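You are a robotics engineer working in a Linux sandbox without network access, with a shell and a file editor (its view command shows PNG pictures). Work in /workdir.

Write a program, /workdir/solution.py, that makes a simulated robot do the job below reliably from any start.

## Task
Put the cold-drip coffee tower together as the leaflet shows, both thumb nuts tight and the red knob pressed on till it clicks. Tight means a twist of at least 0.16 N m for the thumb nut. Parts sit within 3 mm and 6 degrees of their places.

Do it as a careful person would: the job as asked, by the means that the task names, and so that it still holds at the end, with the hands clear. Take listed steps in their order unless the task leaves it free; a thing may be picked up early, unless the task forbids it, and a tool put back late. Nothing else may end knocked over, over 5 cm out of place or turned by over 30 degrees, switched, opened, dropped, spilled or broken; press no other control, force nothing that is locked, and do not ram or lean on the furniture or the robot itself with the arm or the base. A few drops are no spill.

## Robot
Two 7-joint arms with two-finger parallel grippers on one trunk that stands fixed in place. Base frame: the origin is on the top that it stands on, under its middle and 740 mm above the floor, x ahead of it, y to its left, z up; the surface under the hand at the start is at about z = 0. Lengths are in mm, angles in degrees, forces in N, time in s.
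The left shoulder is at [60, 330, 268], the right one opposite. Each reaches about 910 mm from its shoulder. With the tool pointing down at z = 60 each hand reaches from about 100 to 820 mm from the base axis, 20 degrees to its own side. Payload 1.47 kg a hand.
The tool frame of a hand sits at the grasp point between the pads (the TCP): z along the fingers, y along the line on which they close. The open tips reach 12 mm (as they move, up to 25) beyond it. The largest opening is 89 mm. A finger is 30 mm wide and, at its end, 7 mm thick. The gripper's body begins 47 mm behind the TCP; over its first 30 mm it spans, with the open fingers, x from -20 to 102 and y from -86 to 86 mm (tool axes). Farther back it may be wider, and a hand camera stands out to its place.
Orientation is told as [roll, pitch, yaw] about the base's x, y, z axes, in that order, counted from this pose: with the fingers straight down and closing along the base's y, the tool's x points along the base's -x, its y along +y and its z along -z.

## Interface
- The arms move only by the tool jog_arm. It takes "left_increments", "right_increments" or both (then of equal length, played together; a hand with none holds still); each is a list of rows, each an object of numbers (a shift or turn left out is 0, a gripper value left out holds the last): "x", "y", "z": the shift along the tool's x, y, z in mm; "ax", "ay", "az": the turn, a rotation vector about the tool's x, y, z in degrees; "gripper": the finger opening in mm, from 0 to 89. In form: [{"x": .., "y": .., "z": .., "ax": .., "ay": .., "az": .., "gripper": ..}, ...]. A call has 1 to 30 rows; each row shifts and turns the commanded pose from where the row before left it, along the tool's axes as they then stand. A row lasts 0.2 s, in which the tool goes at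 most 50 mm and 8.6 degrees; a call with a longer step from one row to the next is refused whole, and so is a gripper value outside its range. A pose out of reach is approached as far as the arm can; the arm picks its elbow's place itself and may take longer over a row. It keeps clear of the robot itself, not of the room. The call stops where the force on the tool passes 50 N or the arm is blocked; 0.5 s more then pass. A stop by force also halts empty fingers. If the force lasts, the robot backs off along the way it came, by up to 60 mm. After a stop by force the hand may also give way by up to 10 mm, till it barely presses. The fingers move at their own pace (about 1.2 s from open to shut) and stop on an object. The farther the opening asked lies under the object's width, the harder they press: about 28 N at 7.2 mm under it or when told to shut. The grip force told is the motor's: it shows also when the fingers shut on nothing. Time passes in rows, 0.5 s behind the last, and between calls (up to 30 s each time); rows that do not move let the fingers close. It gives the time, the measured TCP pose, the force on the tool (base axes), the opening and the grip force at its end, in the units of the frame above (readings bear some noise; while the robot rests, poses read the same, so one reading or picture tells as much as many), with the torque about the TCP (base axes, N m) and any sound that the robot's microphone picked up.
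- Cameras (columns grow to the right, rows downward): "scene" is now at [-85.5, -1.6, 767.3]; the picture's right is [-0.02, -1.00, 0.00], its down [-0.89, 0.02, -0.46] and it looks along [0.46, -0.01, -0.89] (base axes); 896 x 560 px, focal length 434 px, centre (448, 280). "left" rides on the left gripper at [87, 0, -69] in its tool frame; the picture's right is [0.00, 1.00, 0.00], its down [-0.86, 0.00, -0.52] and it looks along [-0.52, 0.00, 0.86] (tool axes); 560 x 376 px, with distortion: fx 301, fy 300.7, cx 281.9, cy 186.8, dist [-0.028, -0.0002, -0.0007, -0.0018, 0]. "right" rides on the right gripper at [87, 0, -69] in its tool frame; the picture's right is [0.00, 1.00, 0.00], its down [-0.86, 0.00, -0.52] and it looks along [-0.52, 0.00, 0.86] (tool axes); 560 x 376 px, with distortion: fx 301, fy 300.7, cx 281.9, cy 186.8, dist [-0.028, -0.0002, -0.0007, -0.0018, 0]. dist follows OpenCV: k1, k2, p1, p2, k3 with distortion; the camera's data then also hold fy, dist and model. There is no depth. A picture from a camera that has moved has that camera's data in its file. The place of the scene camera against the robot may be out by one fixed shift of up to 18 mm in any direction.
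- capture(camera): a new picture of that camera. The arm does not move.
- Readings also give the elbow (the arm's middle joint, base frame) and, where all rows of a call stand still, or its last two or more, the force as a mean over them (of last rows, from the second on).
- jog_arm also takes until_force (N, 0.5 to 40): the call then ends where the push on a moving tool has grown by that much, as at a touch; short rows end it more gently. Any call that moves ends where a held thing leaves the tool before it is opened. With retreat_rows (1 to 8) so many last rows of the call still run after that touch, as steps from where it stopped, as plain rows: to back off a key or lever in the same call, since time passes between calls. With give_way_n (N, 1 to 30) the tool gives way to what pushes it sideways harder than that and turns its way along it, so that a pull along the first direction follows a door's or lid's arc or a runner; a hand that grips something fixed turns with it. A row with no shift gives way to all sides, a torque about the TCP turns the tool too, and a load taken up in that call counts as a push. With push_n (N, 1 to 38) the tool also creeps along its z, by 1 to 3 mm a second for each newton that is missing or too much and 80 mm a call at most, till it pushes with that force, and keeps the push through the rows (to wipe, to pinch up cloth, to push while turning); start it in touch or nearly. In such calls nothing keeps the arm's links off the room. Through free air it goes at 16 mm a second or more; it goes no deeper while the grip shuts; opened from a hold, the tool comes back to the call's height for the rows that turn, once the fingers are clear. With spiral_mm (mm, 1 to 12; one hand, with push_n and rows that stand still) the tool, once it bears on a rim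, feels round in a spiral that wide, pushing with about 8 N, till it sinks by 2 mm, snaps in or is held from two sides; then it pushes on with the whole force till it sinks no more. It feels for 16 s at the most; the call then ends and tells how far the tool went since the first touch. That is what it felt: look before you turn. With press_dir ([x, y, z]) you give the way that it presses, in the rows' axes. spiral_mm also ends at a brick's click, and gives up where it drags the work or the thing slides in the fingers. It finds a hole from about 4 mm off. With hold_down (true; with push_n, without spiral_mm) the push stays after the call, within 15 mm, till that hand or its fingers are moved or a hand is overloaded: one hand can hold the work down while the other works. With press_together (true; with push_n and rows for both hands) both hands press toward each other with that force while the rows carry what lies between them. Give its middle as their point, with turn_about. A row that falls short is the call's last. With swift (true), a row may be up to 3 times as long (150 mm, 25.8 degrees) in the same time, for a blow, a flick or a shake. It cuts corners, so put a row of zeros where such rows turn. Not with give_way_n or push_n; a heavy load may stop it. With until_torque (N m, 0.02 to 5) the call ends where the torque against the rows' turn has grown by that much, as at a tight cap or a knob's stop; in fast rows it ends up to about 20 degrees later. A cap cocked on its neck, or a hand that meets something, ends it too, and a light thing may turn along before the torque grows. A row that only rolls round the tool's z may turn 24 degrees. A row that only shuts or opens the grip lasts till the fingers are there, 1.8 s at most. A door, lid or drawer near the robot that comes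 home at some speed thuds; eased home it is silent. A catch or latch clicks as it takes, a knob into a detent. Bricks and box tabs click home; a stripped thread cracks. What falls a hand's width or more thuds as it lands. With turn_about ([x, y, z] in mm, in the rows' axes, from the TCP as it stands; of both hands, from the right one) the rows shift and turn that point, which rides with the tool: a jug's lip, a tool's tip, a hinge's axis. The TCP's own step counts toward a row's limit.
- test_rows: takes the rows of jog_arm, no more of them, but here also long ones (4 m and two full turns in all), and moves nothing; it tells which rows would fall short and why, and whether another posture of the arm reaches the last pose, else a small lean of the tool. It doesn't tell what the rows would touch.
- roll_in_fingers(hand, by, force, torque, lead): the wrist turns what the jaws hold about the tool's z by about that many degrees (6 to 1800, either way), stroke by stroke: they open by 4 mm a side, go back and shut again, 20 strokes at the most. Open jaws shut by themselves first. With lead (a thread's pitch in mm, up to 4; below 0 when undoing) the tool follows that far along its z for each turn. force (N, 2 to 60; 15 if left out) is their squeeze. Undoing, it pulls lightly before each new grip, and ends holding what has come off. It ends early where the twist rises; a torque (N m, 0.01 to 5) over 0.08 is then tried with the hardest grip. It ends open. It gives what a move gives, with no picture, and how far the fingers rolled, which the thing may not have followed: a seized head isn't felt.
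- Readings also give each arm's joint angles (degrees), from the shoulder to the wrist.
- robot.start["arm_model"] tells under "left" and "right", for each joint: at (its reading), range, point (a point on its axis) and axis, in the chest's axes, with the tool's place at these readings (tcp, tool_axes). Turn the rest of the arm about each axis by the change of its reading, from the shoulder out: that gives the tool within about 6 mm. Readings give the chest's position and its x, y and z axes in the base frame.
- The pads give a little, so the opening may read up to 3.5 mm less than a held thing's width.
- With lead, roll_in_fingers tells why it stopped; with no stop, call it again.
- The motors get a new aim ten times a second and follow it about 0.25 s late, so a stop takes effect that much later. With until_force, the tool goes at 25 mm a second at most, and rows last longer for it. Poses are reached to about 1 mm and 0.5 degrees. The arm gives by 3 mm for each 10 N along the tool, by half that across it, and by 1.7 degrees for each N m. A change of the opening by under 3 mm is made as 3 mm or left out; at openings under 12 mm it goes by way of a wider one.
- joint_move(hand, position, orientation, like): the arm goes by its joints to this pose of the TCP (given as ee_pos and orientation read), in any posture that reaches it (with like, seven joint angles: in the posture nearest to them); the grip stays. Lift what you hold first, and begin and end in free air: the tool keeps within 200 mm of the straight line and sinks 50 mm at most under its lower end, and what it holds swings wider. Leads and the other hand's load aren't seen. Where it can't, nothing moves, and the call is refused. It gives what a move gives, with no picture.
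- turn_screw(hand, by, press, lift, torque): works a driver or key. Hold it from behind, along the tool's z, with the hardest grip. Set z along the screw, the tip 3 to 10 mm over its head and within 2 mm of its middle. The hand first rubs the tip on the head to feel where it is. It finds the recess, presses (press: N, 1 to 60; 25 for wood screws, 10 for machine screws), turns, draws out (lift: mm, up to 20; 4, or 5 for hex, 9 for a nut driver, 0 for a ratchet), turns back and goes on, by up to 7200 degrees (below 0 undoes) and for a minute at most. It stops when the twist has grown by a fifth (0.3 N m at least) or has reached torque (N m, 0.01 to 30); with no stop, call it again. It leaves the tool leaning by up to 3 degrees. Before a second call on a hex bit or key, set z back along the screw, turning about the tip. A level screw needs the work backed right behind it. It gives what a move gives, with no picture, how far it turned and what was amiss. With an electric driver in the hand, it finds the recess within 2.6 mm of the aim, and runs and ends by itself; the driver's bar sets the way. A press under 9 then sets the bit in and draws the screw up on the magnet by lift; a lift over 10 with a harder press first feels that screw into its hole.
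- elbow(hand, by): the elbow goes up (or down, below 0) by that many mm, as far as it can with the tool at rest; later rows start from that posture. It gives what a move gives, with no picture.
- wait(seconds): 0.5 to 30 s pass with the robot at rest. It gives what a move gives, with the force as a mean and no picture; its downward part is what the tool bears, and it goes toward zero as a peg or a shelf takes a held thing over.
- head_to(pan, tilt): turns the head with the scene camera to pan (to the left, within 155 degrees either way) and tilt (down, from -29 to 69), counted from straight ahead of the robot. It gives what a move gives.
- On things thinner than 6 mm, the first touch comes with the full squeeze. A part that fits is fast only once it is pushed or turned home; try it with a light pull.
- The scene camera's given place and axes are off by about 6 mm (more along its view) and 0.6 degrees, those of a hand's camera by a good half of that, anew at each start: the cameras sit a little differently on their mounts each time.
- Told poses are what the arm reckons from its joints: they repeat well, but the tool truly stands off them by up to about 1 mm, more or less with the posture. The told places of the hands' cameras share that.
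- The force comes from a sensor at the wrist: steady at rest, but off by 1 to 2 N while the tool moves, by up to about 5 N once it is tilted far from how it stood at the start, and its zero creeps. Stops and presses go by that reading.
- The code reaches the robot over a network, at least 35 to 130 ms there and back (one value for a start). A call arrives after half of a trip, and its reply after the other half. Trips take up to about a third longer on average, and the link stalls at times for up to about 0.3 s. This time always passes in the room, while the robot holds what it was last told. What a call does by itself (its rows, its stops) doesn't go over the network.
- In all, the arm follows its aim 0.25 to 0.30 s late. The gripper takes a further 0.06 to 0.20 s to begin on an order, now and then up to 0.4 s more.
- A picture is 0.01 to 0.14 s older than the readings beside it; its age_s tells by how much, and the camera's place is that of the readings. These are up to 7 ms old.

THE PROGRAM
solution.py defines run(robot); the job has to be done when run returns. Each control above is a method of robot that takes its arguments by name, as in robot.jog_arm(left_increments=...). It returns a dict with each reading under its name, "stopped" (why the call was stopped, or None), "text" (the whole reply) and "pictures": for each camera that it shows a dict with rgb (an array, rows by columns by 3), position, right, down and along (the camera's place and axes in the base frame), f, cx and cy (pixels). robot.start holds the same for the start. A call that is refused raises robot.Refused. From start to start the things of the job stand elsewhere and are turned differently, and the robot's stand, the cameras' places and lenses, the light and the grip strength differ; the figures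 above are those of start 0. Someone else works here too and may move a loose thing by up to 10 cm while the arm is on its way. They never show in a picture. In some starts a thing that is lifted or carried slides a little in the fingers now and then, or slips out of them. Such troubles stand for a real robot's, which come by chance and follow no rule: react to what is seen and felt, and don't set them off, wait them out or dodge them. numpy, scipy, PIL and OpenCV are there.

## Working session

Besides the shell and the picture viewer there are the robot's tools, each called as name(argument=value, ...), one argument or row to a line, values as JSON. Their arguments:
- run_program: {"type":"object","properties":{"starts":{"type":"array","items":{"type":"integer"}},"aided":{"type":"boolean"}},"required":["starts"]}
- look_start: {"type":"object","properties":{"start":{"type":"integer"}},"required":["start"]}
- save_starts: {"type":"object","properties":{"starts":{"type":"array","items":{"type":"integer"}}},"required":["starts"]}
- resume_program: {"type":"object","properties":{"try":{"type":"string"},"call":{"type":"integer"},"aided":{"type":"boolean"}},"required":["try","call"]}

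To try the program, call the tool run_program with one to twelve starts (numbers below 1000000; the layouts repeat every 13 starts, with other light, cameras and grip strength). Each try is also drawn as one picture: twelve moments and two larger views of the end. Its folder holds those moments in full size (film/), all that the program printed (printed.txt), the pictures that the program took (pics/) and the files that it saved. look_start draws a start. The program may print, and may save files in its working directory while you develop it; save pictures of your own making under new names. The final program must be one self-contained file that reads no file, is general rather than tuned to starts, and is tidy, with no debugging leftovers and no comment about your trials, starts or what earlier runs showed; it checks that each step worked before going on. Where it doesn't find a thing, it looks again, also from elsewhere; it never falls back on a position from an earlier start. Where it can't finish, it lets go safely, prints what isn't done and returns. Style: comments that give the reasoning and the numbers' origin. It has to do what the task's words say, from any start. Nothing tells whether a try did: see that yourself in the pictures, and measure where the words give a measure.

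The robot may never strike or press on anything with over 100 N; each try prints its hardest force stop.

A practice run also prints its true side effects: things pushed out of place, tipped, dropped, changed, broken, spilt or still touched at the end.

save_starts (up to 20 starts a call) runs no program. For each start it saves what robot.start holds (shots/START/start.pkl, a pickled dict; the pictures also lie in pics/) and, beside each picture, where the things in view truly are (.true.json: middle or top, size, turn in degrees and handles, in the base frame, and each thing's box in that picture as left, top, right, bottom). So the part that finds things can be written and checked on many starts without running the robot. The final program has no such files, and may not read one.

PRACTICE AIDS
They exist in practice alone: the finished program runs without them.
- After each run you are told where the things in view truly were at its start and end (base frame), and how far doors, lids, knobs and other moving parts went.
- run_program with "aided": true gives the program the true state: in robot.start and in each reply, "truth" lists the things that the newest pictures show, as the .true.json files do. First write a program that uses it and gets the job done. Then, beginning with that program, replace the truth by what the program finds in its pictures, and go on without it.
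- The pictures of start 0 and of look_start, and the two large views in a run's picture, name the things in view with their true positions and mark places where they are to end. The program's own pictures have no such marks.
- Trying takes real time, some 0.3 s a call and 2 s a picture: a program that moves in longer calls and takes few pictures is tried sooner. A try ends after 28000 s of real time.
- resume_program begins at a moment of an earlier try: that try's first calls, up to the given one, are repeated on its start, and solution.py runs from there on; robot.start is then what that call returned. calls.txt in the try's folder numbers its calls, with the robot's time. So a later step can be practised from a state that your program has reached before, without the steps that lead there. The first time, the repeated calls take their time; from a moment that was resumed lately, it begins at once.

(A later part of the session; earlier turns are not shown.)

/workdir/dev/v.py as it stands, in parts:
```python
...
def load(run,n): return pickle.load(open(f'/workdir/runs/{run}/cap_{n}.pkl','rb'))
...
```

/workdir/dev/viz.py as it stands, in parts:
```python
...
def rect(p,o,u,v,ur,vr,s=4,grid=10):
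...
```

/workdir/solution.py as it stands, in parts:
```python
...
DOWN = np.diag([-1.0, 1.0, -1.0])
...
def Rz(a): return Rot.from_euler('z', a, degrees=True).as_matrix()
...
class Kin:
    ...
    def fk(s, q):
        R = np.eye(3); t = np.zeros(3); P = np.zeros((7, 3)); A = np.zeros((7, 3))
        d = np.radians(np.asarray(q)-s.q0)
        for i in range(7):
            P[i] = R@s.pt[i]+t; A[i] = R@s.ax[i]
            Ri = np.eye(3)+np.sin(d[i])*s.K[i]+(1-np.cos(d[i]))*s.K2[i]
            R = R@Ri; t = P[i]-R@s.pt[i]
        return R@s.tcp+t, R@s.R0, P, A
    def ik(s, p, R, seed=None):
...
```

```bash
cd /workdir; cat src/20_view.py
```

```text
# ---------------------------------------------------------------- pictures

# Colours as log(red/green), log(blue/green) and log(brightness), each counted
# from the table's own, which takes out the light and the camera's colour cast:
# middle and spread, as sampled from the parts.
COLOURS = {
    "table": ((0.0, 0.0, -0.1), (0.035, 0.035, 0.35)),
    "glass": ((0.065, 0.085, 0.0), (0.035, 0.035, 0.2)),
    "white": ((0.19, 0.10, 0.2), (0.05, 0.06, 0.25)),
    "black": ((0.19, 0.13, -1.0), (0.09, 0.09, 0.4)),
    "brown": ((0.52, -0.10, -0.75), (0.12, 0.09, 0.3)),
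    "beech": ((0.46, -0.29, -0.1), (0.08, 0.08, 0.25)),
    "brass": ((0.47, -0.95, -0.55), (0.14, 0.35, 0.5)),
    "red": ((1.15, 0.0, -0.45), (0.28, 0.15, 0.3)),
    "blue": ((-0.05, 0.27, -0.2), (0.08, 0.08, 0.22)),
}
TABLE_RGB = np.array([120.0, 145.0, 127.0])


class View:
    """A picture with its camera's pose (`eye`, and `axes` as columns)."""

    def __init__(self, picture, hand=None):
        self.rgb = picture["rgb"]
        self.size = np.array(self.rgb.shape[1::-1])
        self.told_eye = np.array(picture["position"], float)
        told = np.array([picture[k] for k in ("right", "down", "along")], float).T
        self.told_axes = Rotation.from_matrix(told).as_matrix()
        self.told_focal = np.array([picture["f"], picture.get("fy", picture["f"])], float)
        self.centre = np.array([picture["cx"], picture["cy"]], float)
        self.dist = np.array(picture.get("dist", np.zeros(5)), float)
        self.hand = hand
        self.correct(np.zeros(7))
        self.classify()

    def correct(self, mount):
        """Applies a mount error: shift (mm) and turn (degrees) in the camera's
        own axes, and the focal length's error (percent)."""
        self.eye = self.told_eye + self.told_axes @ mount[:3]
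        self.axes = self.told_axes @ turn(mount[3:6])
        self.focal = self.told_focal * (1 + mount[6] / 100)

    def classify(self):
        """Balances the picture on the green table and gives each pixel's odds for each colour."""
        soft = cv2.GaussianBlur(self.rgb.astype(np.float32), (0, 0), 0.7) + 6
        few = cv2.resize(soft, None, fx=0.25, fy=0.25, interpolation=cv2.INTER_AREA).reshape(-1, 3)
        u, v = np.log(few[:, 0] / few[:, 1]), np.log(few[:, 2] / few[:, 1])
        green = (u + v < -0.17) & (u < -0.05) & (v < 0) & (v > -0.35) & (few[:, 1] > 60)
        table = np.median(few[green], axis=0) if green.sum() > 50 else TABLE_RGB
        self.even = (self.rgb * (TABLE_RGB / table)).astype(np.float32)
        log = np.log(soft / table.astype(np.float32))
        self.tint = np.dstack([log[..., 0] - log[..., 1], log[..., 2] - log[..., 1], log.mean(2)])
        odds = {}
        for name, (middle, spread) in COLOURS.items():
            off = (self.tint - np.float32(middle)) / np.float32(spread)
            odds[name] = (1 + np.einsum("ijk,ijk->ij", off, off) / 6) ** -4.5
        total = sum(odds.values()) + 0.002
        self.odds = {name: o / total for name, o in odds.items()}

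    def project(self, pts):
        cam = (np.asarray(pts, float) - self.eye) @ self.axes
        depth = np.maximum(cam[..., 2], 1.0)
        # The clip keeps points far outside the picture from folding back into it.
        x, y = np.clip(cam[..., 0] / depth, -2.2, 2.2), np.clip(cam[..., 1] / depth, -2.2, 2.2)
        k1, k2, p1, p2, k3 = self.dist
        r = x * x + y * y
        gain = 1 + r * (k1 + r * (k2 + r * k3))
        bent = np.stack([x * gain + 2 * p1 * x * y + p2 * (r + 2 * x * x),
                         y * gain + p1 * (r + 2 * y * y) + 2 * p2 * x * y], -1)
        return bent * self.focal + self.centre

    def on_level(self, px, z):
        """Where the rays of pixels meet the level z."""
        px = (np.asarray(px, float).reshape(-1, 1, 2) - self.centre) / self.focal
        rays = np.c_[cv2.undistortPoints(px, np.eye(3), self.dist)[:, 0], np.ones(len(px))] @ self.axes.T
        return self.eye + rays * ((z - self.eye[2]) / np.minimum(rays[:, 2], -1e-3))[:, None]

    def shows(self, px, margin=0):
        return np.all((px >= margin) & (px <= self.size - 1 - margin), axis=-1)

    def sample(self, image, px):
        px = px.astype(np.float32)
        return cv2.remap(image, px[..., 0], px[..., 1], cv2.INTER_LINEAR, borderMode=cv2.BORDER_REPLICATE)

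    def hidden(self, pts, things, first=1.5):
        """Which points have one of the things between them and the camera."""
        steps = first + np.r_[np.arange(0, 20, 1.5), np.arange(20, 260, 4.0)]
        gap = np.linalg.norm(self.eye - pts, axis=1, keepdims=True)
        way = pts[:, None] + unit(self.eye - pts)[:, None] * np.minimum(steps, gap)[..., None]
        blocked = np.zeros(len(pts), bool)
        for thing in things + ([self.hand] if self.hand else []):
            blocked |= (thing.distance(way, holes=True, clear=True) < -0.15).any(1)
        return blocked


# ---------------------------------------------------------------- fine fit on edges

def solid_edges(solid, eye, focal):
    """The edges that a solid shows to an eye, in its thing's frame. Each edge is
    its points, their directions along it, and those away from the solid's face."""
    step = 2 * np.linalg.norm(eye - np.r_[solid.at, solid.z1]) / focal
    slope = (solid.r0 - solid.r1) / (solid.z1 - solid.z0)
    for top in (False, True):
        p, n = solid.outline(top, step)
        facing = np.einsum("ij,ij->i", n + slope * UP, eye - p) > 0
        keep = (~facing | (solid.colour == "glass")) if top else facing
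        yield p[keep], np.cross(UP, n[keep]), n[keep]
    if not solid.half.any() and solid.z1 - solid.z0 > 2.5:
        rel = eye - np.r_[solid.at, solid.z0]
        cosine = (solid.r0 - slope * rel[2]) / max(np.hypot(*rel[:2]), 1e-6)
        n = max(1, int((solid.z1 - solid.z0) / step / 2))
        share = (np.arange(n)[:, None] + 0.5) / n
        for side in (-1, 1) if abs(cosine) < 0.95 else ():
            out = heading(bearing(rel) + side * np.degrees(np.arccos(cosine)))
            low = np.r_[solid.at, solid.z0] + solid.r0 * out
            rise = np.r_[solid.at, solid.z1] + solid.r1 * out - low
            yield low + share * rise, np.tile(unit(rise), (n, 1)), np.tile(out, (n, 1))
    for hole in solid.holes:
        p, n = solid.hole_outline(hole, step)
        yield p, np.cross(UP, n), n


def model_edges(thing, view, others):
    """A thing's visible edge points in its own frame, with their normals in the
    picture (pointing off the thing), their solids' numbers and their weights."""
    eye = thing.local(view.eye)
    # The points of one edge err alike, so those of a long edge count less each.
    edges = [(p, along, away, np.full((len(p), 2), (i, min(1, (12 / len(p)) ** 0.5))))
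             for i, s in enumerate(thing.solids) for p, along, away in solid_edges(s, eye, view.focal[0]) if len(p)]
    pts, along, away, tags = (np.vstack(column) for column in zip(*edges))
    owner = tags[:, 0].astype(int)
    px = view.project(thing.world(pts))
    normal = unit(view.project(thing.world(pts + 0.1 * along)) - px)[:, ::-1] * (1, -1)
    outward = np.einsum("ij,ij->i", normal, view.project(thing.world(pts + 0.1 * away)) - px)
    normal *= np.sign(outward)[:, None]
    keep = view.shows(px, 4)
    # Behind a point a little off the edge must not lie the same material, or
    # there is no contrast to go by; and the point must see the camera.
    beside = pts + 0.6 * away
    behind = beside[:, None] + unit(beside - eye)[:, None] * np.r_[0, 2, 4, 7, 10, 14:130:6][:, None]
    colours = np.array([s.colour for s in thing.solids])[owner]
    for i, solid in enumerate(thing.solids):
        same = keep & (colours == solid.colour) & (owner != i)
        if solid.colour not in SEE_THROUGH and same.any():
            keep[same] = (solid.distance(behind[same], holes=True) > 0).all(1)
    keep[keep] = ~view.hidden(thing.world(pts[keep] + 0.3 * away[keep]), others + [thing])
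    model_edges.away = away[keep]
    return pts[keep], normal[keep], owner[keep], tags[keep, 1]


def measure_edges(view, px, normal, colour, reach):
    """Looks along the normals, `reach` pixels each way, for the border of a
    colour. Gives its offsets and a weight from 0 to 1 for their clearness."""
    steps = np.arange(-reach - 3, reach + 3.01, 0.5)
    line = px[:, None] + normal[:, None] * steps[:, None]
    side = normal[:, None, ::-1] * (1, -1)
    profile = sum(view.sample(view.even, line + k * side) for k in (-1, 0, 1)) / 3
    change = profile[:, 2:] - profile[:, :-2]
    if colour in ("brass", "red", "blue"):
        # Curved, shiny things change in brightness near their border, so a
        # change along their own colour counts little.
        u, v, _ = COLOURS[colour][0]
        own = unit(TABLE_RGB * np.exp([u, 0, v]))
        change = change - 0.8 * (change @ own)[..., None] * own
    strength = np.linalg.norm(change, axis=2)[:, 3:-3]
    odds = view.sample(view.odds[colour], line)
    border = np.clip(odds[:, :-8] - odds[:, 8:], 0, 1)
    steps = steps[4:-4]
    score = strength * np.exp(-0.5 * (steps / reach) ** 2) * (border + (0.02 if reach > 3 else 0.5))
    rows = np.arange(len(px))[:, None]
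    best = np.clip(score.argmax(1), 2, len(steps) - 3)[:, None]
    best = best - 1 + strength[rows, best + np.arange(-1, 2)].argmax(1)[:, None]
    a, b, c = strength[rows, best + np.arange(-1, 2)].T
    peak = (b >= a) & (b >= c)
    offset = steps[best[:, 0]] + 0.25 * np.clip((a - c) / np.minimum(a - 2 * b + c, -1e-6), -1, 1)
    full = 6.0 if colour in SEE_THROUGH else 14.0
    return offset, peak * np.clip(b / full - 0.3, 0, 1)


LAST = []


def fit(free, views, others=(), mount=None, reaches=(9, 6, 3, 2, 2)):
    """Moves things until their edges lie on those of the pictures.

    `free` pairs each thing with how far it may be off: mm along and degrees
    about its own axes. With `mount`, the camera's mount error is fitted too, in
    place. Gives, for each thing, the share of its edge that was found."""
    spread = np.concatenate([np.asarray(s, float) for _, s in free] + [[4, 4, 4, 0.6, 0.6, 0.6, 0.3]])
    if mount is None:
        spread[-7:] = 0
    total = np.zeros(len(spread))
    if mount is not None:
        total[-7:] = mount
    things = [thing for thing, _ in free]
    for reach in reaches:
        rows, offsets, weights, source = [], [], [], []
        LAST.clear()
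        for view, (k, thing) in itertools.product(views, enumerate(things)):
            rest = [t for t in things + list(others) if t is not thing]
            pts, normal, owner, worth = model_edges(thing, view, rest)
            if not len(pts):
                continue
            world = thing.world(pts)
            px = view.project(world)
            offset, weight = np.zeros(len(px)), np.zeros(len(px))
            colours = np.array([thing.solids[i].colour for i in owner])
            for colour in set(colours):
                m = colours == colour
                offset[m], weight[m] = measure_edges(view, px[m], normal[m], colour, reach)
            # How far each point moves along its normal for 1 mm along x, y and z.
            slope = np.stack([np.einsum("ij,ij->i", normal, view.project(world + 0.01 * e) - px) * 100
                              for e in np.eye(3)], 1)
            row = np.zeros((len(px), len(spread)))
            own = slope @ thing.R
            row[:, 6 * k:6 * k + 6] = np.c_[own, np.radians(np.cross(pts, own))]
            row[:, -7:] = np.c_[-slope @ view.told_axes, -np.radians(np.cross(world - view.eye, slope)) @ view.axes,
                                np.einsum("ij,ij->i", normal, px - view.centre) / 100]
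            rows.append(row), offsets.append(offset), weights.append(weight * worth), source.append(np.full(len(px), k))
            LAST.append((view, thing, pts, owner, model_edges.away, own, colours))
        if not rows:
            return [0.0] * len(things)
        rows, offsets, weights, source = map(np.concatenate, (rows, offsets, weights, source))
        # Neighbouring points err alike, so each counts as if it were good to 1.5 px only.
        scaled = rows * spread / 1.5
        prior = np.divide(total, spread, out=np.zeros_like(total), where=spread > 0)
        step = np.zeros(len(spread))
        for cut in np.geomspace(1.5 * reach, max(0.9, 0.4 * reach), 6):
            miss = offsets - rows @ (step * spread)
            w = weights * np.clip(1 - (miss / cut) ** 2, 0, 1) ** 2
            step = np.linalg.solve(scaled.T @ (scaled * w[:, None]) + np.eye(len(spread)),
                                   scaled.T @ (w * offsets / 1.5) - prior)
        step *= spread
        total += step
        for k, thing in enumerate(things):
            thing.p = thing.p + thing.R @ step[6 * k:6 * k + 3]
            thing.R = thing.R @ turn(step[6 * k + 3:6 * k + 6])
        if mount is not None:
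            mount[:] = total[-7:]
            for view in views:
                view.correct(mount)
    found = (np.abs(offsets - rows @ step) < 0.8) & (weights > 0.05)
    fit.last = (rows, offsets - rows @ step, weights, source, spread, total)
    return [float(found[source == k].sum() / max((source == k).sum(), 20)) for k in range(len(things))]
```

```bash
cd /workdir; cat dev/base.py dev/v.py dev/viz.py dev/t_dims.py dev/t_cal.py
```

```text
import numpy as np, cv2, pickle, time
from scipy.spatial.transform import Rotation as Rot
DOWN = np.diag([-1.0, 1.0, -1.0])
def rpy2R(o): return Rot.from_euler('xyz', o, degrees=True).as_matrix() @ DOWN
def R2rpy(R): return Rot.from_matrix(R @ DOWN).as_euler('xyz', degrees=True)
def Rz(a): return Rot.from_euler('z', a, degrees=True).as_matrix()
CAM_P = np.array([87., 0, -69])
CAM_R = np.array([[0,1,0],[-0.8562,0,-0.5166],[-0.5166,0,0.8562]]).T
class Bot:
    def __init__(s, robot):
        s.r = robot; s.last = robot.start; s.n = 0
    def pose(s, h): return np.array(s.last[h+'_ee_pos'], float), rpy2R(s.last[h+'_orientation'])
    def rows(s, h, p, R, step=45, astep=8, grip=None):
        p0, R0 = s.pose(h)
        rv = Rot.from_matrix(R0.T @ R).as_rotvec(degrees=True)
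        n = max(1, int(np.ceil(max(np.linalg.norm(p-p0)/step, np.linalg.norm(rv)/astep))))
        out = []; Rc = R0
        for i in range(n):
            d = Rc.T @ ((p-p0)/n); a = rv/n
            row = dict(x=d[0], y=d[1], z=d[2], ax=a[0], ay=a[1], az=a[2])
            row = {k: float(v) for k, v in row.items()}
            if grip is not None: row['gripper'] = grip
            out.append(row); Rc = Rc @ Rot.from_rotvec(a, degrees=True).as_matrix()
        return out
    def move(s, h, p, R, step=45, astep=8, grip=None, **kw):
        rows = s.rows(h, np.array(p, float), R, step, astep, grip)
        for i in range(0, len(rows), 30):
            s.last = s.r.jog_arm(**{h+'_increments': rows[i:i+30]}, **kw)
            if s.last['stopped']: print('STOP', s.last['stopped']); break
        q, Q = s.pose(h)
        print(h, 'at', q, s.last[h+'_orientation'], 'err', np.round(q-p,1), 'j', s.last[h+'_joint angles'], 't', s.last['t'])
        return s.last
    def look(s, h, eye, at, right, **kw):
        z = np.array(at, float)-eye; z /= np.linalg.norm(z)
        x = np.array(right, float); x -= z*(x@z); x /= np.linalg.norm(x)
        R = np.array([x, np.cross(z, x), z]).T @ CAM_R.T
        return s.move(h, np.array(eye)-R@CAM_P, R, **kw)
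    def cap(s, c, name=None):
        o = s.r.capture(camera=c)
        pickle.dump(o, open('cap_%s.pkl' % (name or '%03d' % s.n), 'wb')); s.n += 1
        return o

def skew(a): return np.array([[0,-a[2],a[1]],[a[2],0,-a[0]],[-a[1],a[0],0]])
class Kin:
    def __init__(s, model, chest):
        s.q0 = np.array(model['at']); s.lim = np.array(model['range'])
        s.pt = np.array(model['point'])+chest; s.ax = np.array(model['axis']); s.ax /= np.linalg.norm(s.ax, axis=1)[:, None]
        s.tcp = np.array(model['tcp'])+chest; s.R0 = Rot.from_matrix(np.array(model['tool_axes']).T).as_matrix()
        s.K = [skew(a) for a in s.ax]; s.K2 = [k@k for k in s.K]; s.side = np.sign(s.pt[0, 1])
    def fk(s, q):
        R = np.eye(3); t = np.zeros(3); P = np.zeros((7, 3)); A = np.zeros((7, 3))
        d = np.radians(np.asarray(q)-s.q0)
        for i in range(7):
            P[i] = R@s.pt[i]+t; A[i] = R@s.ax[i]
            Ri = np.eye(3)+np.sin(d[i])*s.K[i]+(1-np.cos(d[i]))*s.K2[i]
            R = R@Ri; t = P[i]-R@s.pt[i]
        return R@s.tcp+t, R@s.R0, P, A
    def ik(s, p, R, seed=None):
        if seed is None:
            az = np.degrees(np.arctan2(p[1]-s.pt[0, 1], p[0]-s.pt[0, 0]))
            cam = np.degrees(np.arctan2(R[1, 0], R[0, 0]))
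            seed = np.array([-s.side*az, 0, 0, 90, 0, 90, s.side*((cam-az+180) % 360-180)])
        q = np.array(seed, float)
        for it in range(80):
            c, C, P, A = s.fk(q)
            e = np.r_[(p-c)/200, Rot.from_matrix(R@C.T).as_rotvec(), -np.radians(q[2])*0.05]
            J = np.vstack([np.cross(A, c-P).T/200, A.T, 0.05*np.eye(7)[2]])
            dq = np.degrees(np.linalg.solve(J.T@J+1e-4*np.eye(7), J.T@e))
            dq *= min(1, 20/max(np.abs(dq).max(), 1e-9))
            q = np.clip(q+dq, s.lim[:, 0]+3, s.lim[:, 1]-3)
            if np.abs(dq).max() < .01: break
        c, C, P, A = s.fk(q)
        ok = np.linalg.norm(p-c) < 1 and Rot.from_matrix(R@C.T).magnitude() < .01
        return q if ok else None
def jm(b, h, p, R):
    k = Kin(b.r.start['arm_model'][h], np.array(b.r.start['chest position']))
    q = k.ik(np.array(p, float), R)
    try:
        b.last = b.r.joint_move(hand=h, position=[float(v) for v in p], orientation=[float(v) for v in R2rpy(R)], **({} if q is None else {'like': [float(v) for v in q]}))
    except b.r.Refused as e:
        print('REFUSED', h, p, e); return False
    print('jm', h, np.round(p), 'q', None if q is None else np.round(q), 'got', b.last[h+'_joint angles'], 'err', np.round(b.pose(h)[0]-p, 1), b.last['stopped'], 't', b.last['t'])
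    return True
def lookpose(eye, at, right):
    z = np.array(at, float)-eye; z /= np.linalg.norm(z)
    x = np.array(right, float); x -= z*(x@z); x /= np.linalg.norm(x)
    R = np.array([x, np.cross(z, x), z]).T @ CAM_R.T
    return np.array(eye)-R@CAM_P, R
def tip(w): return float(np.interp(w, [0,15,30,45,60,75,89], [24.4,25.3,25,23.8,21.1,17.5,12.6]))
import glob,pickle,time,sys
for _f in sorted(glob.glob('/workdir/src/*.py')): exec(compile(open(_f).read(),_f,'exec'))
np.set_printoptions(precision=2,suppress=True,linewidth=170)
NAMES={'tower base':'base','glass carafe':'carafe','drip funnel':'funnel','walnut shelf':'walnut','grounds cylinder':'cylinder','stemmed filter':'filter','spreader dish':'dish','beech shelf':'beech','water tank':'tank','drip valve':'valve','tank lid':'lid','thumb nut':'nut','valve knob':'knob','draining holder':'holder','leaflet':'leaflet'}
def truth_things(tr): return [Thing(NAMES[t['name']],[t['centre'][0],t['centre'][1],t['foot_top_z'][0]],t['yaw']) for t in tr if t['name'] in NAMES]
def load(run,n): return pickle.load(open(f'/workdir/runs/{run}/cap_{n}.pkl','rb'))
def rpy2R(o): return Rotation.from_euler('xyz',o,degrees=True).as_matrix()@DOWN
def hview(d,h):
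    s=d['state']; return View(d['pictures'][h],fingers(s[h+'_ee_pos'],rpy2R(s[h+'_orientation']),s[h+'_grip_width']))
def overlay(view,things,S=3,box=None,reach=2):
    im=cv2.resize(view.rgb[:,:,::-1],None,fx=S,fy=S,interpolation=cv2.INTER_CUBIC)
    for t in things:
        pts,n,o,_=model_edges(t,view,[x for x in things if x is not t])
        for p in view.project(t.world(pts)): 
            x,y=((p+.5)*S-.5).round().astype(int); im[y:y+1+(S>3),x:x+1+(S>3)]=(255,0,255)
    if box is not None: im=im[box[1]*S:box[3]*S,box[0]*S:box[2]*S]
    return im

def shape_rows(builders,theta):
    """d(edge offset)/d(theta) for the last fit; builders: kind -> f(theta dict) -> solids"""
    out=[]
    for view,thing,pts,owner,away,own,colours in LAST:
        J=np.zeros((len(pts),len(theta)))
        f=builders.get(thing.kind)
        for j,name in enumerate(theta):
            if name.startswith('bias_'): J[:,j]=colours==name[5:]; continue
            if f is None: continue
            A=f(theta,thing); B=f({**theta,name:theta[name]+1},thing); D=np.zeros_like(pts)
            for i,(a,b) in enumerate(zip(A,B)):
                m=owner==i
                if not m.any(): continue
                p=pts[m]; n=away[m]; sh=np.clip((p[:,2]-a.z0)/(a.z1-a.z0),0,1)
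                d=n*((b.r0-a.r0)*(1-sh)+(b.r1-a.r1)*sh+np.abs(n[:,:2])@(b.half-a.half))[:,None]
                for (x,r),(x2,r2) in zip(a.holes,b.holes):
                    hm=np.abs(np.linalg.norm(p[:,:2]+n[:,:2]*r-a.at-(x,0),axis=1))<.05
                    d[hm]=-n[hm]*(r2-r)+(x2-x,0,0)
                d[:,2]+=(b.z0-a.z0)*(1-sh)+(b.z1-a.z1)*sh; d[:,:2]+=b.at-a.at
                D[m]=d
            J[:,j]=np.einsum('ij,ij->i',own,D)
        out.append(J)
    return np.vstack(out)
def schur(J,cut=1.5):
    rows,e,w,_,spread,total=fit.last
    w=w*np.clip(1-(e/cut)**2,0,1)**2; A=rows*spread/1.5; J=J/1.5; e=e/1.5
    pr=np.divide(total,spread,out=np.zeros_like(total),where=spread>0)
    H=np.linalg.inv(A.T@(A*w[:,None])+np.eye(len(spread))); C=J.T@(A*w[:,None])
    return J.T@(J*w[:,None])-C@H@C.T, J.T@(w*e)-C@H@(A.T@(w*e)-pr)
import pickle,cv2,numpy as np,sys
sys.path.insert(0,'/workdir/dev')
from base import *
def proj(p,X):
    X=np.asarray(X,float); d=X-p['position']
    z=d@p['along']; x=d@p['right']/z; y=d@p['down']/z
    if 'dist' in p:
        k1,k2,p1,p2,k3=p['dist']; r=x*x+y*y; g=1+k1*r+k2*r*r+k3*r**3
        x,y=x*g+2*p1*x*y+p2*(r+2*x*x), y*g+p1*(r+2*y*y)+2*p2*x*y
    return np.stack([p['cx']+p['f']*x,p['cy']+p.get('fy',p['f'])*y],-1)
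def rect(p,o,u,v,ur,vr,s=4,grid=10):
    a=np.arange(ur[0],ur[1],1/s); b=np.arange(vr[0],vr[1],1/s)
    X=np.asarray(o)+a[None,:,None]*np.asarray(u)+b[:,None,None]*np.asarray(v)
    m=proj(p,X).astype(np.float32)
    im=cv2.remap(np.ascontiguousarray(p['rgb'][:,:,::-1]),m[...,0],m[...,1],cv2.INTER_CUBIC)
    if grid:
        ov=im.copy()
        for g in range(int(np.ceil(ur[0]/grid))*grid,int(ur[1]),grid):
            x=int(round((g-ur[0])*s)); cv2.line(ov,(x,0),(x,9999),(0,0,255) if g==0 else (255,255,0),1)
            if g%(2*grid)==0: cv2.putText(im,str(g),(x+1,11),0,.4,(0,0,255),1); cv2.putText(ov,str(g),(x+1,11),0,.4,(0,0,255),1)
        for g in range(int(np.ceil(vr[0]/grid))*grid,int(vr[1]),grid):
            y=int(round((g-vr[0])*s)); cv2.line(ov,(0,y),(9999,y),(0,0,255) if g==0 else (255,255,0),1)
            if g%(2*grid)==0: cv2.putText(im,str(g),(1,y-1),0,.4,(0,0,255),1); cv2.putText(ov,str(g),(1,y-1),0,.4,(0,0,255),1)
        im=cv2.addWeighted(im,.7,ov,.3,0)
    return im
def load(run,n): return pickle.load(open(f'/workdir/runs/{run}/cap_{n}.pkl','rb'))
exec(open('/workdir/dev/v.py').read())
th=dict(h=18,hx=84,hy=54,rec=30,px=60,cr=12,ch=2,r1=8.5,z1=118,r2=6,z2=195,r3=3,z3=217)
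sig=dict(hx=.3,hy=.3,z3=.3)
def base(t,_=None):
    S=[Solid('black',0,t['h'],1,half=(t['hx'],t['hy']),holes=[(0,t['rec'])])]
    for x in (-t['px'],t['px']):
        S+=[Solid('brass',t['h'],t['h']+t['ch'],t['cr'],at=(x,0)),Solid('brass',t['h']+t['ch'],t['z1'],t['r1'],at=(x,0)),Solid('brass',t['z1'],t['z2'],t['r2'],at=(x,0)),Solid('brass',t['z2'],t['z3'],t['r3'],at=(x,0))]
    return S
t0=dict(th); data=[]
for s in (13,16,17,18,20,23):
  for h in ('left','right'):
    ds=[load(f'008_start{s}',f'{h}_{i}') for i in range(6)]
    data.append((s,h,[hview(d,h) for d in ds],[t for t in truth_things(ds[1]['truth']) if t.kind=='base'][0],np.zeros(7)))
for it in range(5):
    H=np.diag([1/sig.get(k,3)**2 for k in th]); g=-H@np.array([th[k]-t0[k] for k in th])
    for s,h,vs,b,m in data:
        b.solids=base(th)
        q=fit([(b,[10,10,.5,.2,.2,3])],vs,mount=m,reaches=(16,14,12,8) if it==0 else (12,7) if it<3 else (4,2.5))
        a,c=schur(shape_rows({'base':base},th),cut=[10,6,4,2,1.5][it]); H+=a; g+=c
        r,e,w=fit.last[:3]; k=(w>.05)&(abs(e)<1.5)
        if it==4: print(s,h,'q %.2f rms %.3f'%(q[0],e[k].std()),m,b.p)
    d=np.linalg.solve(H,g)
    for k,x in zip(th,d): th[k]+=x
    print({k:round(float(v),2) for k,v in th.items()})
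s,h,vs,b,m=data[0]
cv2.imwrite('tmp/a.png',np.hstack([overlay(vs[1],[b],4,(240,15,340,295)),overlay(vs[2],[b],4,(150,0,420,280))]))
exec(open('/workdir/dev/v.py').read())
for s in (13,16,17,18,20,23):
  for h in ('left','right'):
    ds=[load(f'008_start{s}',f'{h}_{i}') for i in range(6)]
    out=[]
    for mode in (0,1):
        if mode:
            for d in ds:
                p=d['pictures'][h]; R=np.array([p['right'],p['down'],p['along']]).T@np.array([[0,1,0],[-0.8562,0,-0.5166],[-0.5166,0,0.8562]])
                p['position']=np.array(d['state'][h+'_ee_pos'])+R@[86.9,0,-69.3]
        vs=[hview(d,h) for d in ds]
        b=[t for t in truth_things(ds[1]['truth']) if t.kind=='base'][0]; p0=b.p.copy(); m=np.zeros(7); t0=time.time()
        q=fit([(b,[10,10,.5,.2,.2,3])],vs,mount=m,reaches=(16,12,8,5,3,2,2))
        r,e,w,_=fit.last; k=(w>.2)&(abs(e)<1.5)
        print(s,h,mode,'q %.2f rms %.3f'%(q[0],e[k].std()),m,b.p-p0,turn_vector(turn_z(-b.yaw)@b.R)[:2],'%.1fs'%(time.time()-t0))
        if s==13 and h=='left' and mode==0: cv2.imwrite('tmp/a.png',np.hstack([overlay(vs[1],[b],3,(200,0,380,300)),overlay(vs[2],[b],3,(150,0,430,300))]))
```

View /workdir/start0/pics/000_scene.png

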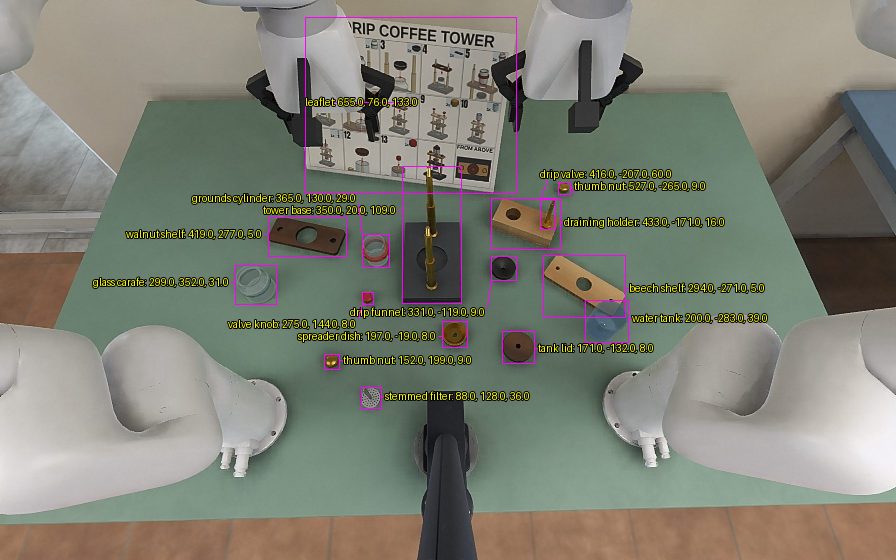

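```bash
cd /workdir; cat solution.py | tail -40; ls runs runs/*; python3 - <<'E'
import json
d=json.load(open('shots/0/pics/000_scene.true.json'))
print(d if not isinstance(d,(list,dict)) else json.dumps(d)[:3500])
E
```

```text
    q = k.ik(np.array(p, float), R)
    try:
        b.last = b.r.joint_move(hand=h, position=[float(v) for v in p], orientation=[float(v) for v in R2rpy(R)], **({} if q is None else {'like': [float(v) for v in q]}))
    except b.r.Refused as e:
        print('REFUSED', h, p, e); return False
    print('jm', h, np.round(p), 'q', None if q is None else np.round(q), 'got', b.last[h+'_joint angles'], 'err', np.round(b.pose(h)[0]-p, 1), b.last['stopped'], 't', b.last['t'])
    return True
def lookpose(eye, at, right):
    z = np.array(at, float)-eye; z /= np.linalg.norm(z)
    x = np.array(right, float); x -= z*(x@z); x /= np.linalg.norm(x)
    R = np.array([x, np.cross(z, x), z]).T @ CAM_R.T
    return np.array(eye)-R@CAM_P, R
def tip(w): return float(np.interp(w, [0,15,30,45,60,75,89], [24.4,25.3,25,23.8,21.1,17.5,12.6]))
import sys
def toolR(cam): return Rz(cam+180)@DOWN
def run(robot):
    sys.stdout = open('log.txt', 'w')
    b = Bot(robot)
    T = {}
    for t in robot.start['truth']: T.setdefault(t['name'], t)
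    def cap(c, n):
        if c != 'scene': b.last = robot.wait(seconds=.5)
        o = robot.capture(camera=c); o['state'] = b.last; pickle.dump(o, open('cap_%s.pkl' % n, 'wb'))
    park = {'left': [290, 330, 540], 'right': [290, -330, 540]}
    b.last = robot.jog_arm(left_increments=[{'z': -(400-b.pose('left')[0][2])/4}]*4, right_increments=[{'z': -(400-b.pose('right')[0][2])/4}]*4)
    jm(b, 'left', park['left'], toolR(0)); jm(b, 'right', park['right'], toolR(0))
    b.last = robot.head_to(pan=0, tilt=62); cap('scene', 'park')
    c = np.array(T['tower base']['centre'])
    for h, sg in (('left', 1), ('right', -1)):
        cap(h, h+'_park')
        az = np.degrees(np.arctan2(c[1]-330*sg, c[0]-60))
        jm(b, h, [c[0], c[1], 380], toolR(az-120)); cap(h, h+'_0')
        for i, (a, g) in enumerate(((-120, 89), (-40, 89), (40, 89), (120, 89))):
            b.move(h, [c[0], c[1], 270], toolR(az+a), grip=g, astep=8.4); cap(h, h+'_%d' % (i+1))
        d = np.array([np.cos(np.radians(az)), np.sin(np.radians(az))])
        b.move(h, [c[0]-70*d[0], c[1]-70*d[1], 280], toolR(az+120), grip=40); cap(h, h+'_5')
        b.move(h, [c[0]-70*d[0], c[1]-70*d[1], 400], toolR(az+60), grip=89)
        jm(b, h, [190, 50*sg, 330], toolR(0)); cap(h, h+'_mast')
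        jm(b, h, park[h], toolR(0))
    sys.stdout.close(); sys.stdout = sys.__stdout__
runs:
002_start1
003_start8
004_start8
006_start1
006_start8
007_start1
008_start13
008_start16
008_start17
008_start18
008_start20
008_start23

runs/002_start1:
pics

runs/003_start8:
calls.txt
cap_000.pkl
cap_001.pkl
cap_002.pkl
cap_003.pkl
cap_004.pkl
cap_005.pkl
cap_006.pkl
cap_007.pkl
cap_008.pkl
cap_009.pkl
film
film.png
pics
printed.txt
solution.py

runs/004_start8:
calls.txt
cap_f_0.pkl
cap_f_24.pkl
cap_f_46.pkl
cap_f_58.pkl
cap_f_6.pkl
cap_f_70.pkl
cap_f_89.pkl
cap_h_-90_24.pkl
cap_h_-90_58.pkl
cap_h_-90_89.pkl
cap_h_0_24.pkl
cap_h_0_58.pkl
cap_h_0_89.pkl
cap_h_90_24.pkl
cap_h_90_58.pkl
cap_h_90_89.pkl
film
film.png
pics
printed.txt
solution.py

runs/006_start1:
calls.txt
cap_dish_at.pkl
cap_dish_held.pkl
cap_dish_pre.pkl
cap_dish_side.pkl
cap_dish_side_r.pkl
cap_dish_under.pkl
cap_dish_under_r.pkl
cap_lid_at.pkl
cap_lid_held.pkl
cap_lid_pre.pkl
cap_lid_side.pkl
cap_lid_side_r.pkl
cap_lid_under.pkl
cap_lid_under_r.pkl
cap_nut_at.pkl
cap_nut_held.pkl
cap_nut_pre.pkl
cap_nut_side.pkl
cap_nut_side_r.pkl
cap_nut_under.pkl
cap_nut_under_r.pkl
film
film.png
pics
printed.txt
solution.py

runs/006_start8:
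calls.txt
cap_beech_at.pkl
cap_beech_held.pkl
cap_beech_pre.pkl
cap_beech_side.pkl
cap_beech_side_r.pkl
cap_beech_under.pkl
cap_beech_under_r.pkl
cap_carafe_at.pkl
cap_carafe_held.pkl
cap_carafe_pre.pkl
cap_carafe_side.pkl
cap_carafe_side_r.pkl
cap_carafe_under.pkl
cap_carafe_under_r.pkl
cap_cylinder_at.pkl
cap_cylinder_held.pkl
cap_cylinder_pre.pkl
cap_cylinder_side.pkl
cap_cylinder_side_r.pkl
cap_cylinder_under.pkl
cap_cylinder_under_r.pkl
cap_filter_at.pkl
cap_filter_held.pkl
cap_filter_pre.pkl
cap_filter_side.pkl
cap_filter_side_r.pkl
cap_filter_under.pkl
cap_filter_under_r.pkl
cap_funnel_at.pkl
cap_funnel_held.pkl
cap_funnel_pre.pkl
cap_funnel_side.pkl
cap_funnel_side_r.pkl
cap_funnel_under.pkl
cap_funnel_under_r.pkl
cap_knob_at.pkl
cap_knob_held.pkl
cap_knob_pre.pkl
cap_knob_side.pkl
cap_knob_side_r.pkl
cap_knob_under.pkl
cap_knob_under_r.pkl
cap_m1.pkl
cap_t1.pkl
cap_t2.pkl
cap_tank_at.pkl
cap_tank_held.pkl
cap_tank_pre.pkl
cap_tank_side.pkl
cap_tank_side_r.pkl
cap_tank_under.pkl
cap_tank_under_r.pkl
cap_valve_at.pkl
cap_valve_held.pkl
cap_valve_pre.pkl
cap_valve_side.pkl
cap_valve_side_r.pkl
cap_valve_under.pkl
cap_valve_under_r.pkl
cap_walnut_at.pkl
cap_walnut_held.pkl
cap_walnut_pre.pkl
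cap_walnut_side.pkl
cap_walnut_side_r.pkl
cap_walnut_under.pkl
cap_walnut_under_r.pkl
film
film.png
pics
printed.txt
solution.py

runs/007_start1:
calls.txt
cap_beech_at.pkl
cap_beech_held.pkl
cap_beech_pre.pkl
cap_beech_side.pkl
cap_beech_side_r.pkl
cap_beech_under.pkl
cap_beech_under_r.pkl
cap_carafe_at.pkl
cap_carafe_held.pkl
cap_carafe_pre.pkl
cap_carafe_side.pkl
cap_carafe_side_r.pkl
cap_carafe_under.pkl
cap_carafe_under_r.pkl
cap_dish_at.pkl
cap_dish_held.pkl
cap_dish_pre.pkl
cap_dish_side.pkl
cap_dish_side_r.pkl
cap_dish_under.pkl
cap_dish_under_r.pkl
cap_knob_at.pkl
cap_knob_held.pkl
cap_knob_pre.pkl
cap_knob_side.pkl
cap_knob_side_r.pkl
cap_knob_under.pkl
cap_knob_under_r.pkl
cap_lid_at.pkl
cap_lid_held.pkl
cap_lid_pre.pkl
cap_lid_side.pkl
cap_lid_side_r.pkl
cap_lid_under.pkl
cap_lid_under_r.pkl
cap_m2.pkl
cap_nut_at.pkl
cap_nut_held.pkl
cap_nut_pre.pkl
cap_nut_side.pkl
cap_nut_side_r.pkl
cap_nut_under.pkl
cap_nut_under_r.pkl
cap_park.pkl
cap_tmp.pkl
cap_valve_at.pkl
cap_valve_held.pkl
cap_valve_pre.pkl
cap_valve_side.pkl
cap_valve_side_r.pkl
cap_walnut_at.pkl
cap_walnut_held.pkl
cap_walnut_pre.pkl
cap_walnut_side.pkl
cap_walnut_side_r.pkl
cap_walnut_under.pkl
cap_walnut_under_r.pkl
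film
film.png
log.txt
pics
printed.txt
solution.py

runs/008_start13:
calls.txt
cap_left_0.pkl
cap_left_1.pkl
cap_left_2.pkl
cap_left_3.pkl
cap_left_4.pkl
cap_left_5.pkl
cap_left_mast.pkl
cap_left_park.pkl
cap_park.pkl
cap_right_0.pkl
cap_right_1.pkl
cap_right_2.pkl
cap_right_3.pkl
cap_right_4.pkl
cap_right_5.pkl
cap_right_mast.pkl
cap_right_park.pkl
film
film.png
log.txt
pics
printed.txt
solution.py

runs/008_start16:
calls.txt
cap_left_0.pkl
cap_left_1.pkl
cap_left_2.pkl
cap_left_3.pkl
cap_left_4.pkl
cap_left_5.pkl
cap_left_mast.pkl
cap_left_park.pkl
cap_park.pkl
cap_right_0.pkl
cap_right_1.pkl
cap_right_2.pkl
cap_right_3.pkl
cap_right_4.pkl
cap_right_5.pkl
cap_right_mast.pkl
cap_right_park.pkl
film
film.png
log.txt
pics
printed.txt
solution.py

runs/008_start17:
calls.txt
cap_left_0.pkl
cap_left_1.pkl
cap_left_2.pkl
cap_left_3.pkl
cap_left_4.pkl
cap_left_5.pkl
cap_left_mast.pkl
cap_left_park.pkl
cap_park.pkl
cap_right_0.pkl
cap_right_1.pkl
cap_right_2.pkl
cap_right_3.pkl
cap_right_4.pkl
cap_right_5.pkl
cap_right_mast.pkl
cap_right_park.pkl
film
film.png
log.txt
pics
printed.txt
solution.py

runs/008_start18:
calls.txt
cap_left_0.pkl
cap_left_1.pkl
cap_left_2.pkl
cap_left_3.pkl
cap_left_4.pkl
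cap_left_5.pkl
cap_left_mast.pkl
cap_left_park.pkl
cap_park.pkl
cap_right_0.pkl
cap_right_1.pkl
cap_right_2.pkl
cap_right_3.pkl
cap_right_4.pkl
cap_right_5.pkl
cap_right_mast.pkl
cap_right_park.pkl
film
film.png
log.txt
pics
printed.txt
solution.py

runs/008_start20:
calls.txt
cap_left_0.pkl
cap_left_1.pkl
cap_left_2.pkl
cap_left_3.pkl
cap_left_4.pkl
cap_left_5.pkl
cap_left_mast.pkl
cap_left_park.pkl
cap_park.pkl
cap_right_0.pkl
cap_right_1.pkl
cap_right_2.pkl
cap_right_3.pkl
cap_right_4.pkl
cap_right_5.pkl
cap_right_mast.pkl
cap_right_park.pkl
film
film.png
log.txt
pics
printed.txt
solution.py

runs/008_start23:
calls.txt
cap_left_0.pkl
cap_left_1.pkl
cap_left_2.pkl
cap_left_3.pkl
cap_left_4.pkl
cap_left_5.pkl
cap_left_mast.pkl
cap_left_park.pkl
cap_park.pkl
cap_right_0.pkl
cap_right_1.pkl
cap_right_2.pkl
cap_right_3.pkl
cap_right_4.pkl
cap_right_5.pkl
cap_right_mast.pkl
cap_right_park.pkl
film
film.png
log.txt
pics
printed.txt
solution.py
{"time_s": 0.0, "things": [{"name": "tower base", "centre": [350.0, 20.0, 109.0], "size": [170.0, 110.0, 217.0], "yaw": -1.0, "tilt": 0, "foot_top_z": [0.0, 217.0], "box": [402, 166, 461, 303]}, {"name": "glass carafe", "centre": [299.0, 352.0, 31.0], "size": [58.0, 58.0, 62.0], "yaw": 104.0, "tilt": 0, "foot_top_z": [0.0, 62.0], "box": [235, 265, 276, 304]}, {"name": "drip funnel", "centre": [331.0, -119.0, 9.0], "size": [48.0, 48.0, 17.0], "yaw": -163.0, "tilt": 0, "foot_top_z": [0.0, 17.0], "box": [491, 256, 516, 280]}, {"name": "walnut shelf", "centre": [419.0, 277.0, 5.0], "size": [150.0, 58.0, 10.0], "yaw": -105.0, "tilt": 0, "foot_top_z": [0.0, 10.0], "box": [268, 217, 346, 256]}, {"name": "grounds cylinder", "centre": [365.0, 130.0, 29.0], "size": [52.0, 52.0, 58.0], "yaw": -6.0, "tilt": 0, "foot_top_z": [0.0, 58.0], "box": [362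, 234, 389, 267]}, {"name": "stemmed filter", "centre": [88.0, 128.0, 36.0], "size": [34.0, 34.0, 72.0], "yaw": -76.0, "tilt": 0, "foot_top_z": [0.0, 72.0], "box": [361, 387, 381, 408]}, {"name": "spreader dish", "centre": [197.0, -19.0, 8.0], "size": [46.0, 46.0, 15.0], "yaw": -46.0, "tilt": 0, "foot_top_z": [0.0, 15.0], "box": [442, 321, 467, 347]}, {"name": "beech shelf", "centre": [294.0, -271.0, 5.0], "size": [150.0, 58.0, 10.0], "yaw": -128.0, "tilt": 0, "foot_top_z": [0.0, 10.0], "box": [543, 255, 625, 317]}, {"name": "water tank", "centre": [200.0, -283.0, 39.0], "size": [56.0, 56.0, 78.0], "yaw": -125.0, "tilt": 0, "foot_top_z": [0.0, 78.0], "box": [585, 300, 628, 342]}, {"name": "drip valve", "centre": [416.0, -207.0, 60.0], "size": [24.0, 24.0, 108.0], "yaw": -115.0, "tilt": 0, "foot_top_z": [6.0, 114.0], "box": [540, 199, 555, 229]}, {"name": "tank lid", "centre": [171.0, -132.0, 8.0], "size": [56.0, 56.0, 15.0], "yaw": 64.0, "tilt": 0, "foot_top_z": [0.0, 15.0], "box": [502, 331, 534, 363]}, {"name": "thumb nut", "centre": [152.0, 199.0, 9.0], "size": [24.0, 24.0, 18.0], "yaw": 23.0, "tilt": 0, "foot_top_z": [0.0, 18.0], "box": [324, 354, 339, 369]}, {"name": "thumb nut", "centre": [527.0, -265.0, 9.0], "size": [24.0, 24.0, 18.0], "yaw": -122.0, "tilt": 0, "foot_top_z": [0.0, 18.0], "box": [558, 182, 570, 194]}, {"name": "valve knob", "centre": [275.0, 144.0, 8.0], "size": [20.0, 20.0, 16.0], "yaw": -122.0, "tilt": 0, "foot_top_z": [0.0, 16.0], "box": [362, 292, 373, 304]}, {"name": "draining holder", "centre": [433.0, -171.0, 16.0], "size": [124.0, 60.0, 32.0], "yaw": -115.0, "tilt": 0, "foot_top_z": [0.0, 32.0], "box": [491, 198, 560, 249]}, {"name": "leaflet", "centre": [655.0, 76.0, 133.0], "size": [420.0, 193.0, 265.0], "yaw": -100.0, "tilt": 0, "foot_top_z":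 [0.0, 265.0], "box": [305, 17, 516, 193]}]}
```

```bash
cd /workdir; python3 - <<'E'
import sys; sys.path.insert(0,'dev')
from viz import *
np.set_printoptions(precision=1,suppress=True,linewidth=170)
s=pickle.load(open('shots/0/start.pkl','rb'))
print([k for k in s])
for h in ('left','right'):
    k=Kin(s['arm_model'][h],np.array(s['chest position']))
    print(k.lim.T)
    p,R,P,A=k.fk([0,0,0,90,0,90,0]); print(p); print(np.c_[P,A])
# reach table for tool down
k=Kin(s['arm_model']['left'],np.array(s['chest position']))
for z in (25,75,150,250,330,400,450,500,550):
    ok=[r for r in range(100,900,10) if k.ik(np.array([60+r,330,z]),Rz(180)@DOWN) is not None]
    print(z,ok[0],ok[-1],k.ik(np.array([60+ok[0],330,z]),Rz(180)@DOWN),k.ik(np.array([60+ok[-1],330,z]),Rz(180)@DOWN))
ims=[]
for n in ('h_0_89','h_0_24','h_90_89','h_90_58','h_90_24'):
    d=load('004_start8',n); c=list(d['pictures'])[0]; ims.append(d['pictures'][c]['rgb'][:,:,::-1])
    print(n,c,ims[-1].shape)
E
grep -n "h_%\|h_" runs/004_start8/solution.py | tail; tail -30 runs/004_start8/solution.py
```

```text
['stopped', 'text', 't', 'left_ee_pos', 'left_orientation', 'left_force', 'left_wrist_torque', 'left_grip_width', 'left_gripper_force', 'left_joint angles', 'left_elbow', 'right_ee_pos', 'right_orientation', 'right_force', 'right_wrist_torque', 'right_grip_width', 'right_gripper_force', 'right_joint angles', 'right_elbow', 'chest position', 'chest axes', 'head pan, tilt', 'pictures', 'arm_model']
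[[-175. -116. -175.   -3. -175.  -95. -175.]
 [ 175.  118.  175.  181.  175.  178.  175.]]
[531.  330.  391.5]
[[ 60.  330.  267.8   0.    0.   -1. ]
 [ 60.  330.  267.8  -0.    1.    0. ]
 [ 60.  330.  560.9  -0.   -0.   -1. ]
 [112.5 330.  560.9  -0.    1.   -0. ]
 [455.  330.  638.3  -1.   -0.   -0. ]
 [455.  330.  638.3  -0.    1.   -0. ]
 [531.  330.  541.3   0.   -0.    1. ]]
[[-175. -116. -175.   -3. -175.  -95. -175.]
 [ 175.  118.  175.  181.  175.  178.  175.]]
[ 530.9 -329.9  391.6]
[[  60.  -330.   267.8    0.     0.     1. ]
 [  60.  -330.   267.8    0.     1.     0. ]
 [  60.  -330.   560.9    0.    -0.     1. ]
 [ 112.5 -330.   560.8    0.     1.    -0. ]
 [ 455.  -330.   638.4    1.     0.    -0. ]
 [ 455.  -330.   638.4    0.     1.    -0. ]
 [ 531.  -330.   541.4   -0.    -0.    -1. ]]
25 230 720 [  0.  -18.5  -0.  177.1   0.   21.4   0. ] [ 0.  71.9  0.  36.9  0.  71.2  0. ]
75 220 720 [  0.  -37.6   0.  177.1   0.   40.5   0. ] [ 0.  69.5  0.  33.2  0.  77.3  0. ]
150 160 710 [  0.  -73.9   0.  177.1   0.   76.8   0. ] [ 0.  63.6  0.  31.6  0.  84.8  0. ]
250 100 680 [  0.  -86.5   0.  162.4   0.  104.1   0. ] [ 0.  53.2  0.  33.8  0.  93.   0. ]
330 100 640 [  0.  -76.3   0.  146.6   0.  109.7   0. ] [ 0.  42.8  0.  38.2  0.  98.9  0. ]
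400 100 600 [  0.  -67.6   0.  131.8   0.  115.7   0. ] [  0.   38.9   0.   32.3  -0.  108.8   0. ]
450 100 560 [  0.  -61.1   0.  120.4   0.  120.7   0. ] [  0.   33.3   0.   32.2  -0.  114.5   0. ]
500 100 510 [  0.  -54.1   0.  108.    0.  126.2   0. ] [  0.   26.5   0.   33.   -0.  120.4   0. ]
550 100 450 [  0.  -46.4   0.   93.8   0.  132.6   0. ] [  0.   21.6   0.   29.4  -0.  129.    0. ]
h_0_89 right (376, 560, 3)
h_0_24 right (376, 560, 3)
h_90_89 right (376, 560, 3)
h_90_58 right (376, 560, 3)
h_90_24 right (376, 560, 3)
58:            b.cap('right', f'h_{yaw}_{g}')
    def look(s, h, eye, at, right, **kw):
        z = np.array(at, float)-eye; z /= np.linalg.norm(z)
        x = np.array(right, float); x -= z*(x@z); x /= np.linalg.norm(x)
        R = np.array([x, np.cross(z, x), z]).T @ CAM_R.T
        return s.move(h, np.array(eye)-R@CAM_P, R, **kw)
    def cap(s, c, name=None):
        o = s.r.capture(camera=c)
        pickle.dump(o, open('cap_%s.pkl' % (name or '%03d' % s.n), 'wb')); s.n += 1
        return o
def run(robot):
    b = Bot(robot)
    b.move('left', [420, 120, 380], Rz(-90)@DOWN)
    b.move('right', [330, -420, 200], DOWN)
    for g in (89, 75, 60, 45, 30, 15, 0):
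        b.move('right', [330, -420, 34], DOWN, grip=g)
        b.last = robot.jog_arm(right_increments=[{'gripper': g}])
        o = b.move('right', [330, -420, 4], DOWN, step=2, until_force=3)
        o = robot.wait(seconds=0.5); b.last = o
        print('G', g, o['right_grip_width'], o['right_ee_pos'], o['right_force'])
    b.move('right', [330, -420, 330], DOWN, grip=89)
    b.look('right', np.array([420., -170, 440]), [420, 120, 440], [-1, 0, 0])
    for yaw in (-90, 0, 90):
        b.move('left', [420, 120, 380], Rz(yaw)@DOWN)
        for g in (89, 58, 24):
            b.last = robot.jog_arm(left_increments=[{'gripper': g}])
            b.cap('right', f'h_{yaw}_{g}')
    for g in (89, 70, 58, 46, 24, 6, 0):
        b.last = robot.jog_arm(left_increments=[{'gripper': g}])
        b.cap('left', f'f_{g}')
    print(robot.test_rows(left_increments=[{'x': 900}, {'z': 300}]))
```

```bash
cd /workdir; python3 - <<'E'
import sys; sys.path.insert(0,'dev')
from viz import *
ims=[]
for n,u in (('h_0_24',(-1,0,0)),('h_90_89',(-1,0,0)),('h_90_58',(-1,0,0)),('h_90_24',(-1,0,0))):
    p=load('004_start8',n)['pictures']['right']
    im=rect(p,[420,120,380],u,[0,0,-1],(-110,110),(-280,40),s=1.8,grid=20)
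    ims.append(im)
cv2.imwrite('tmp/a.png',np.hstack(ims))
E
```

```text
(no output)
```

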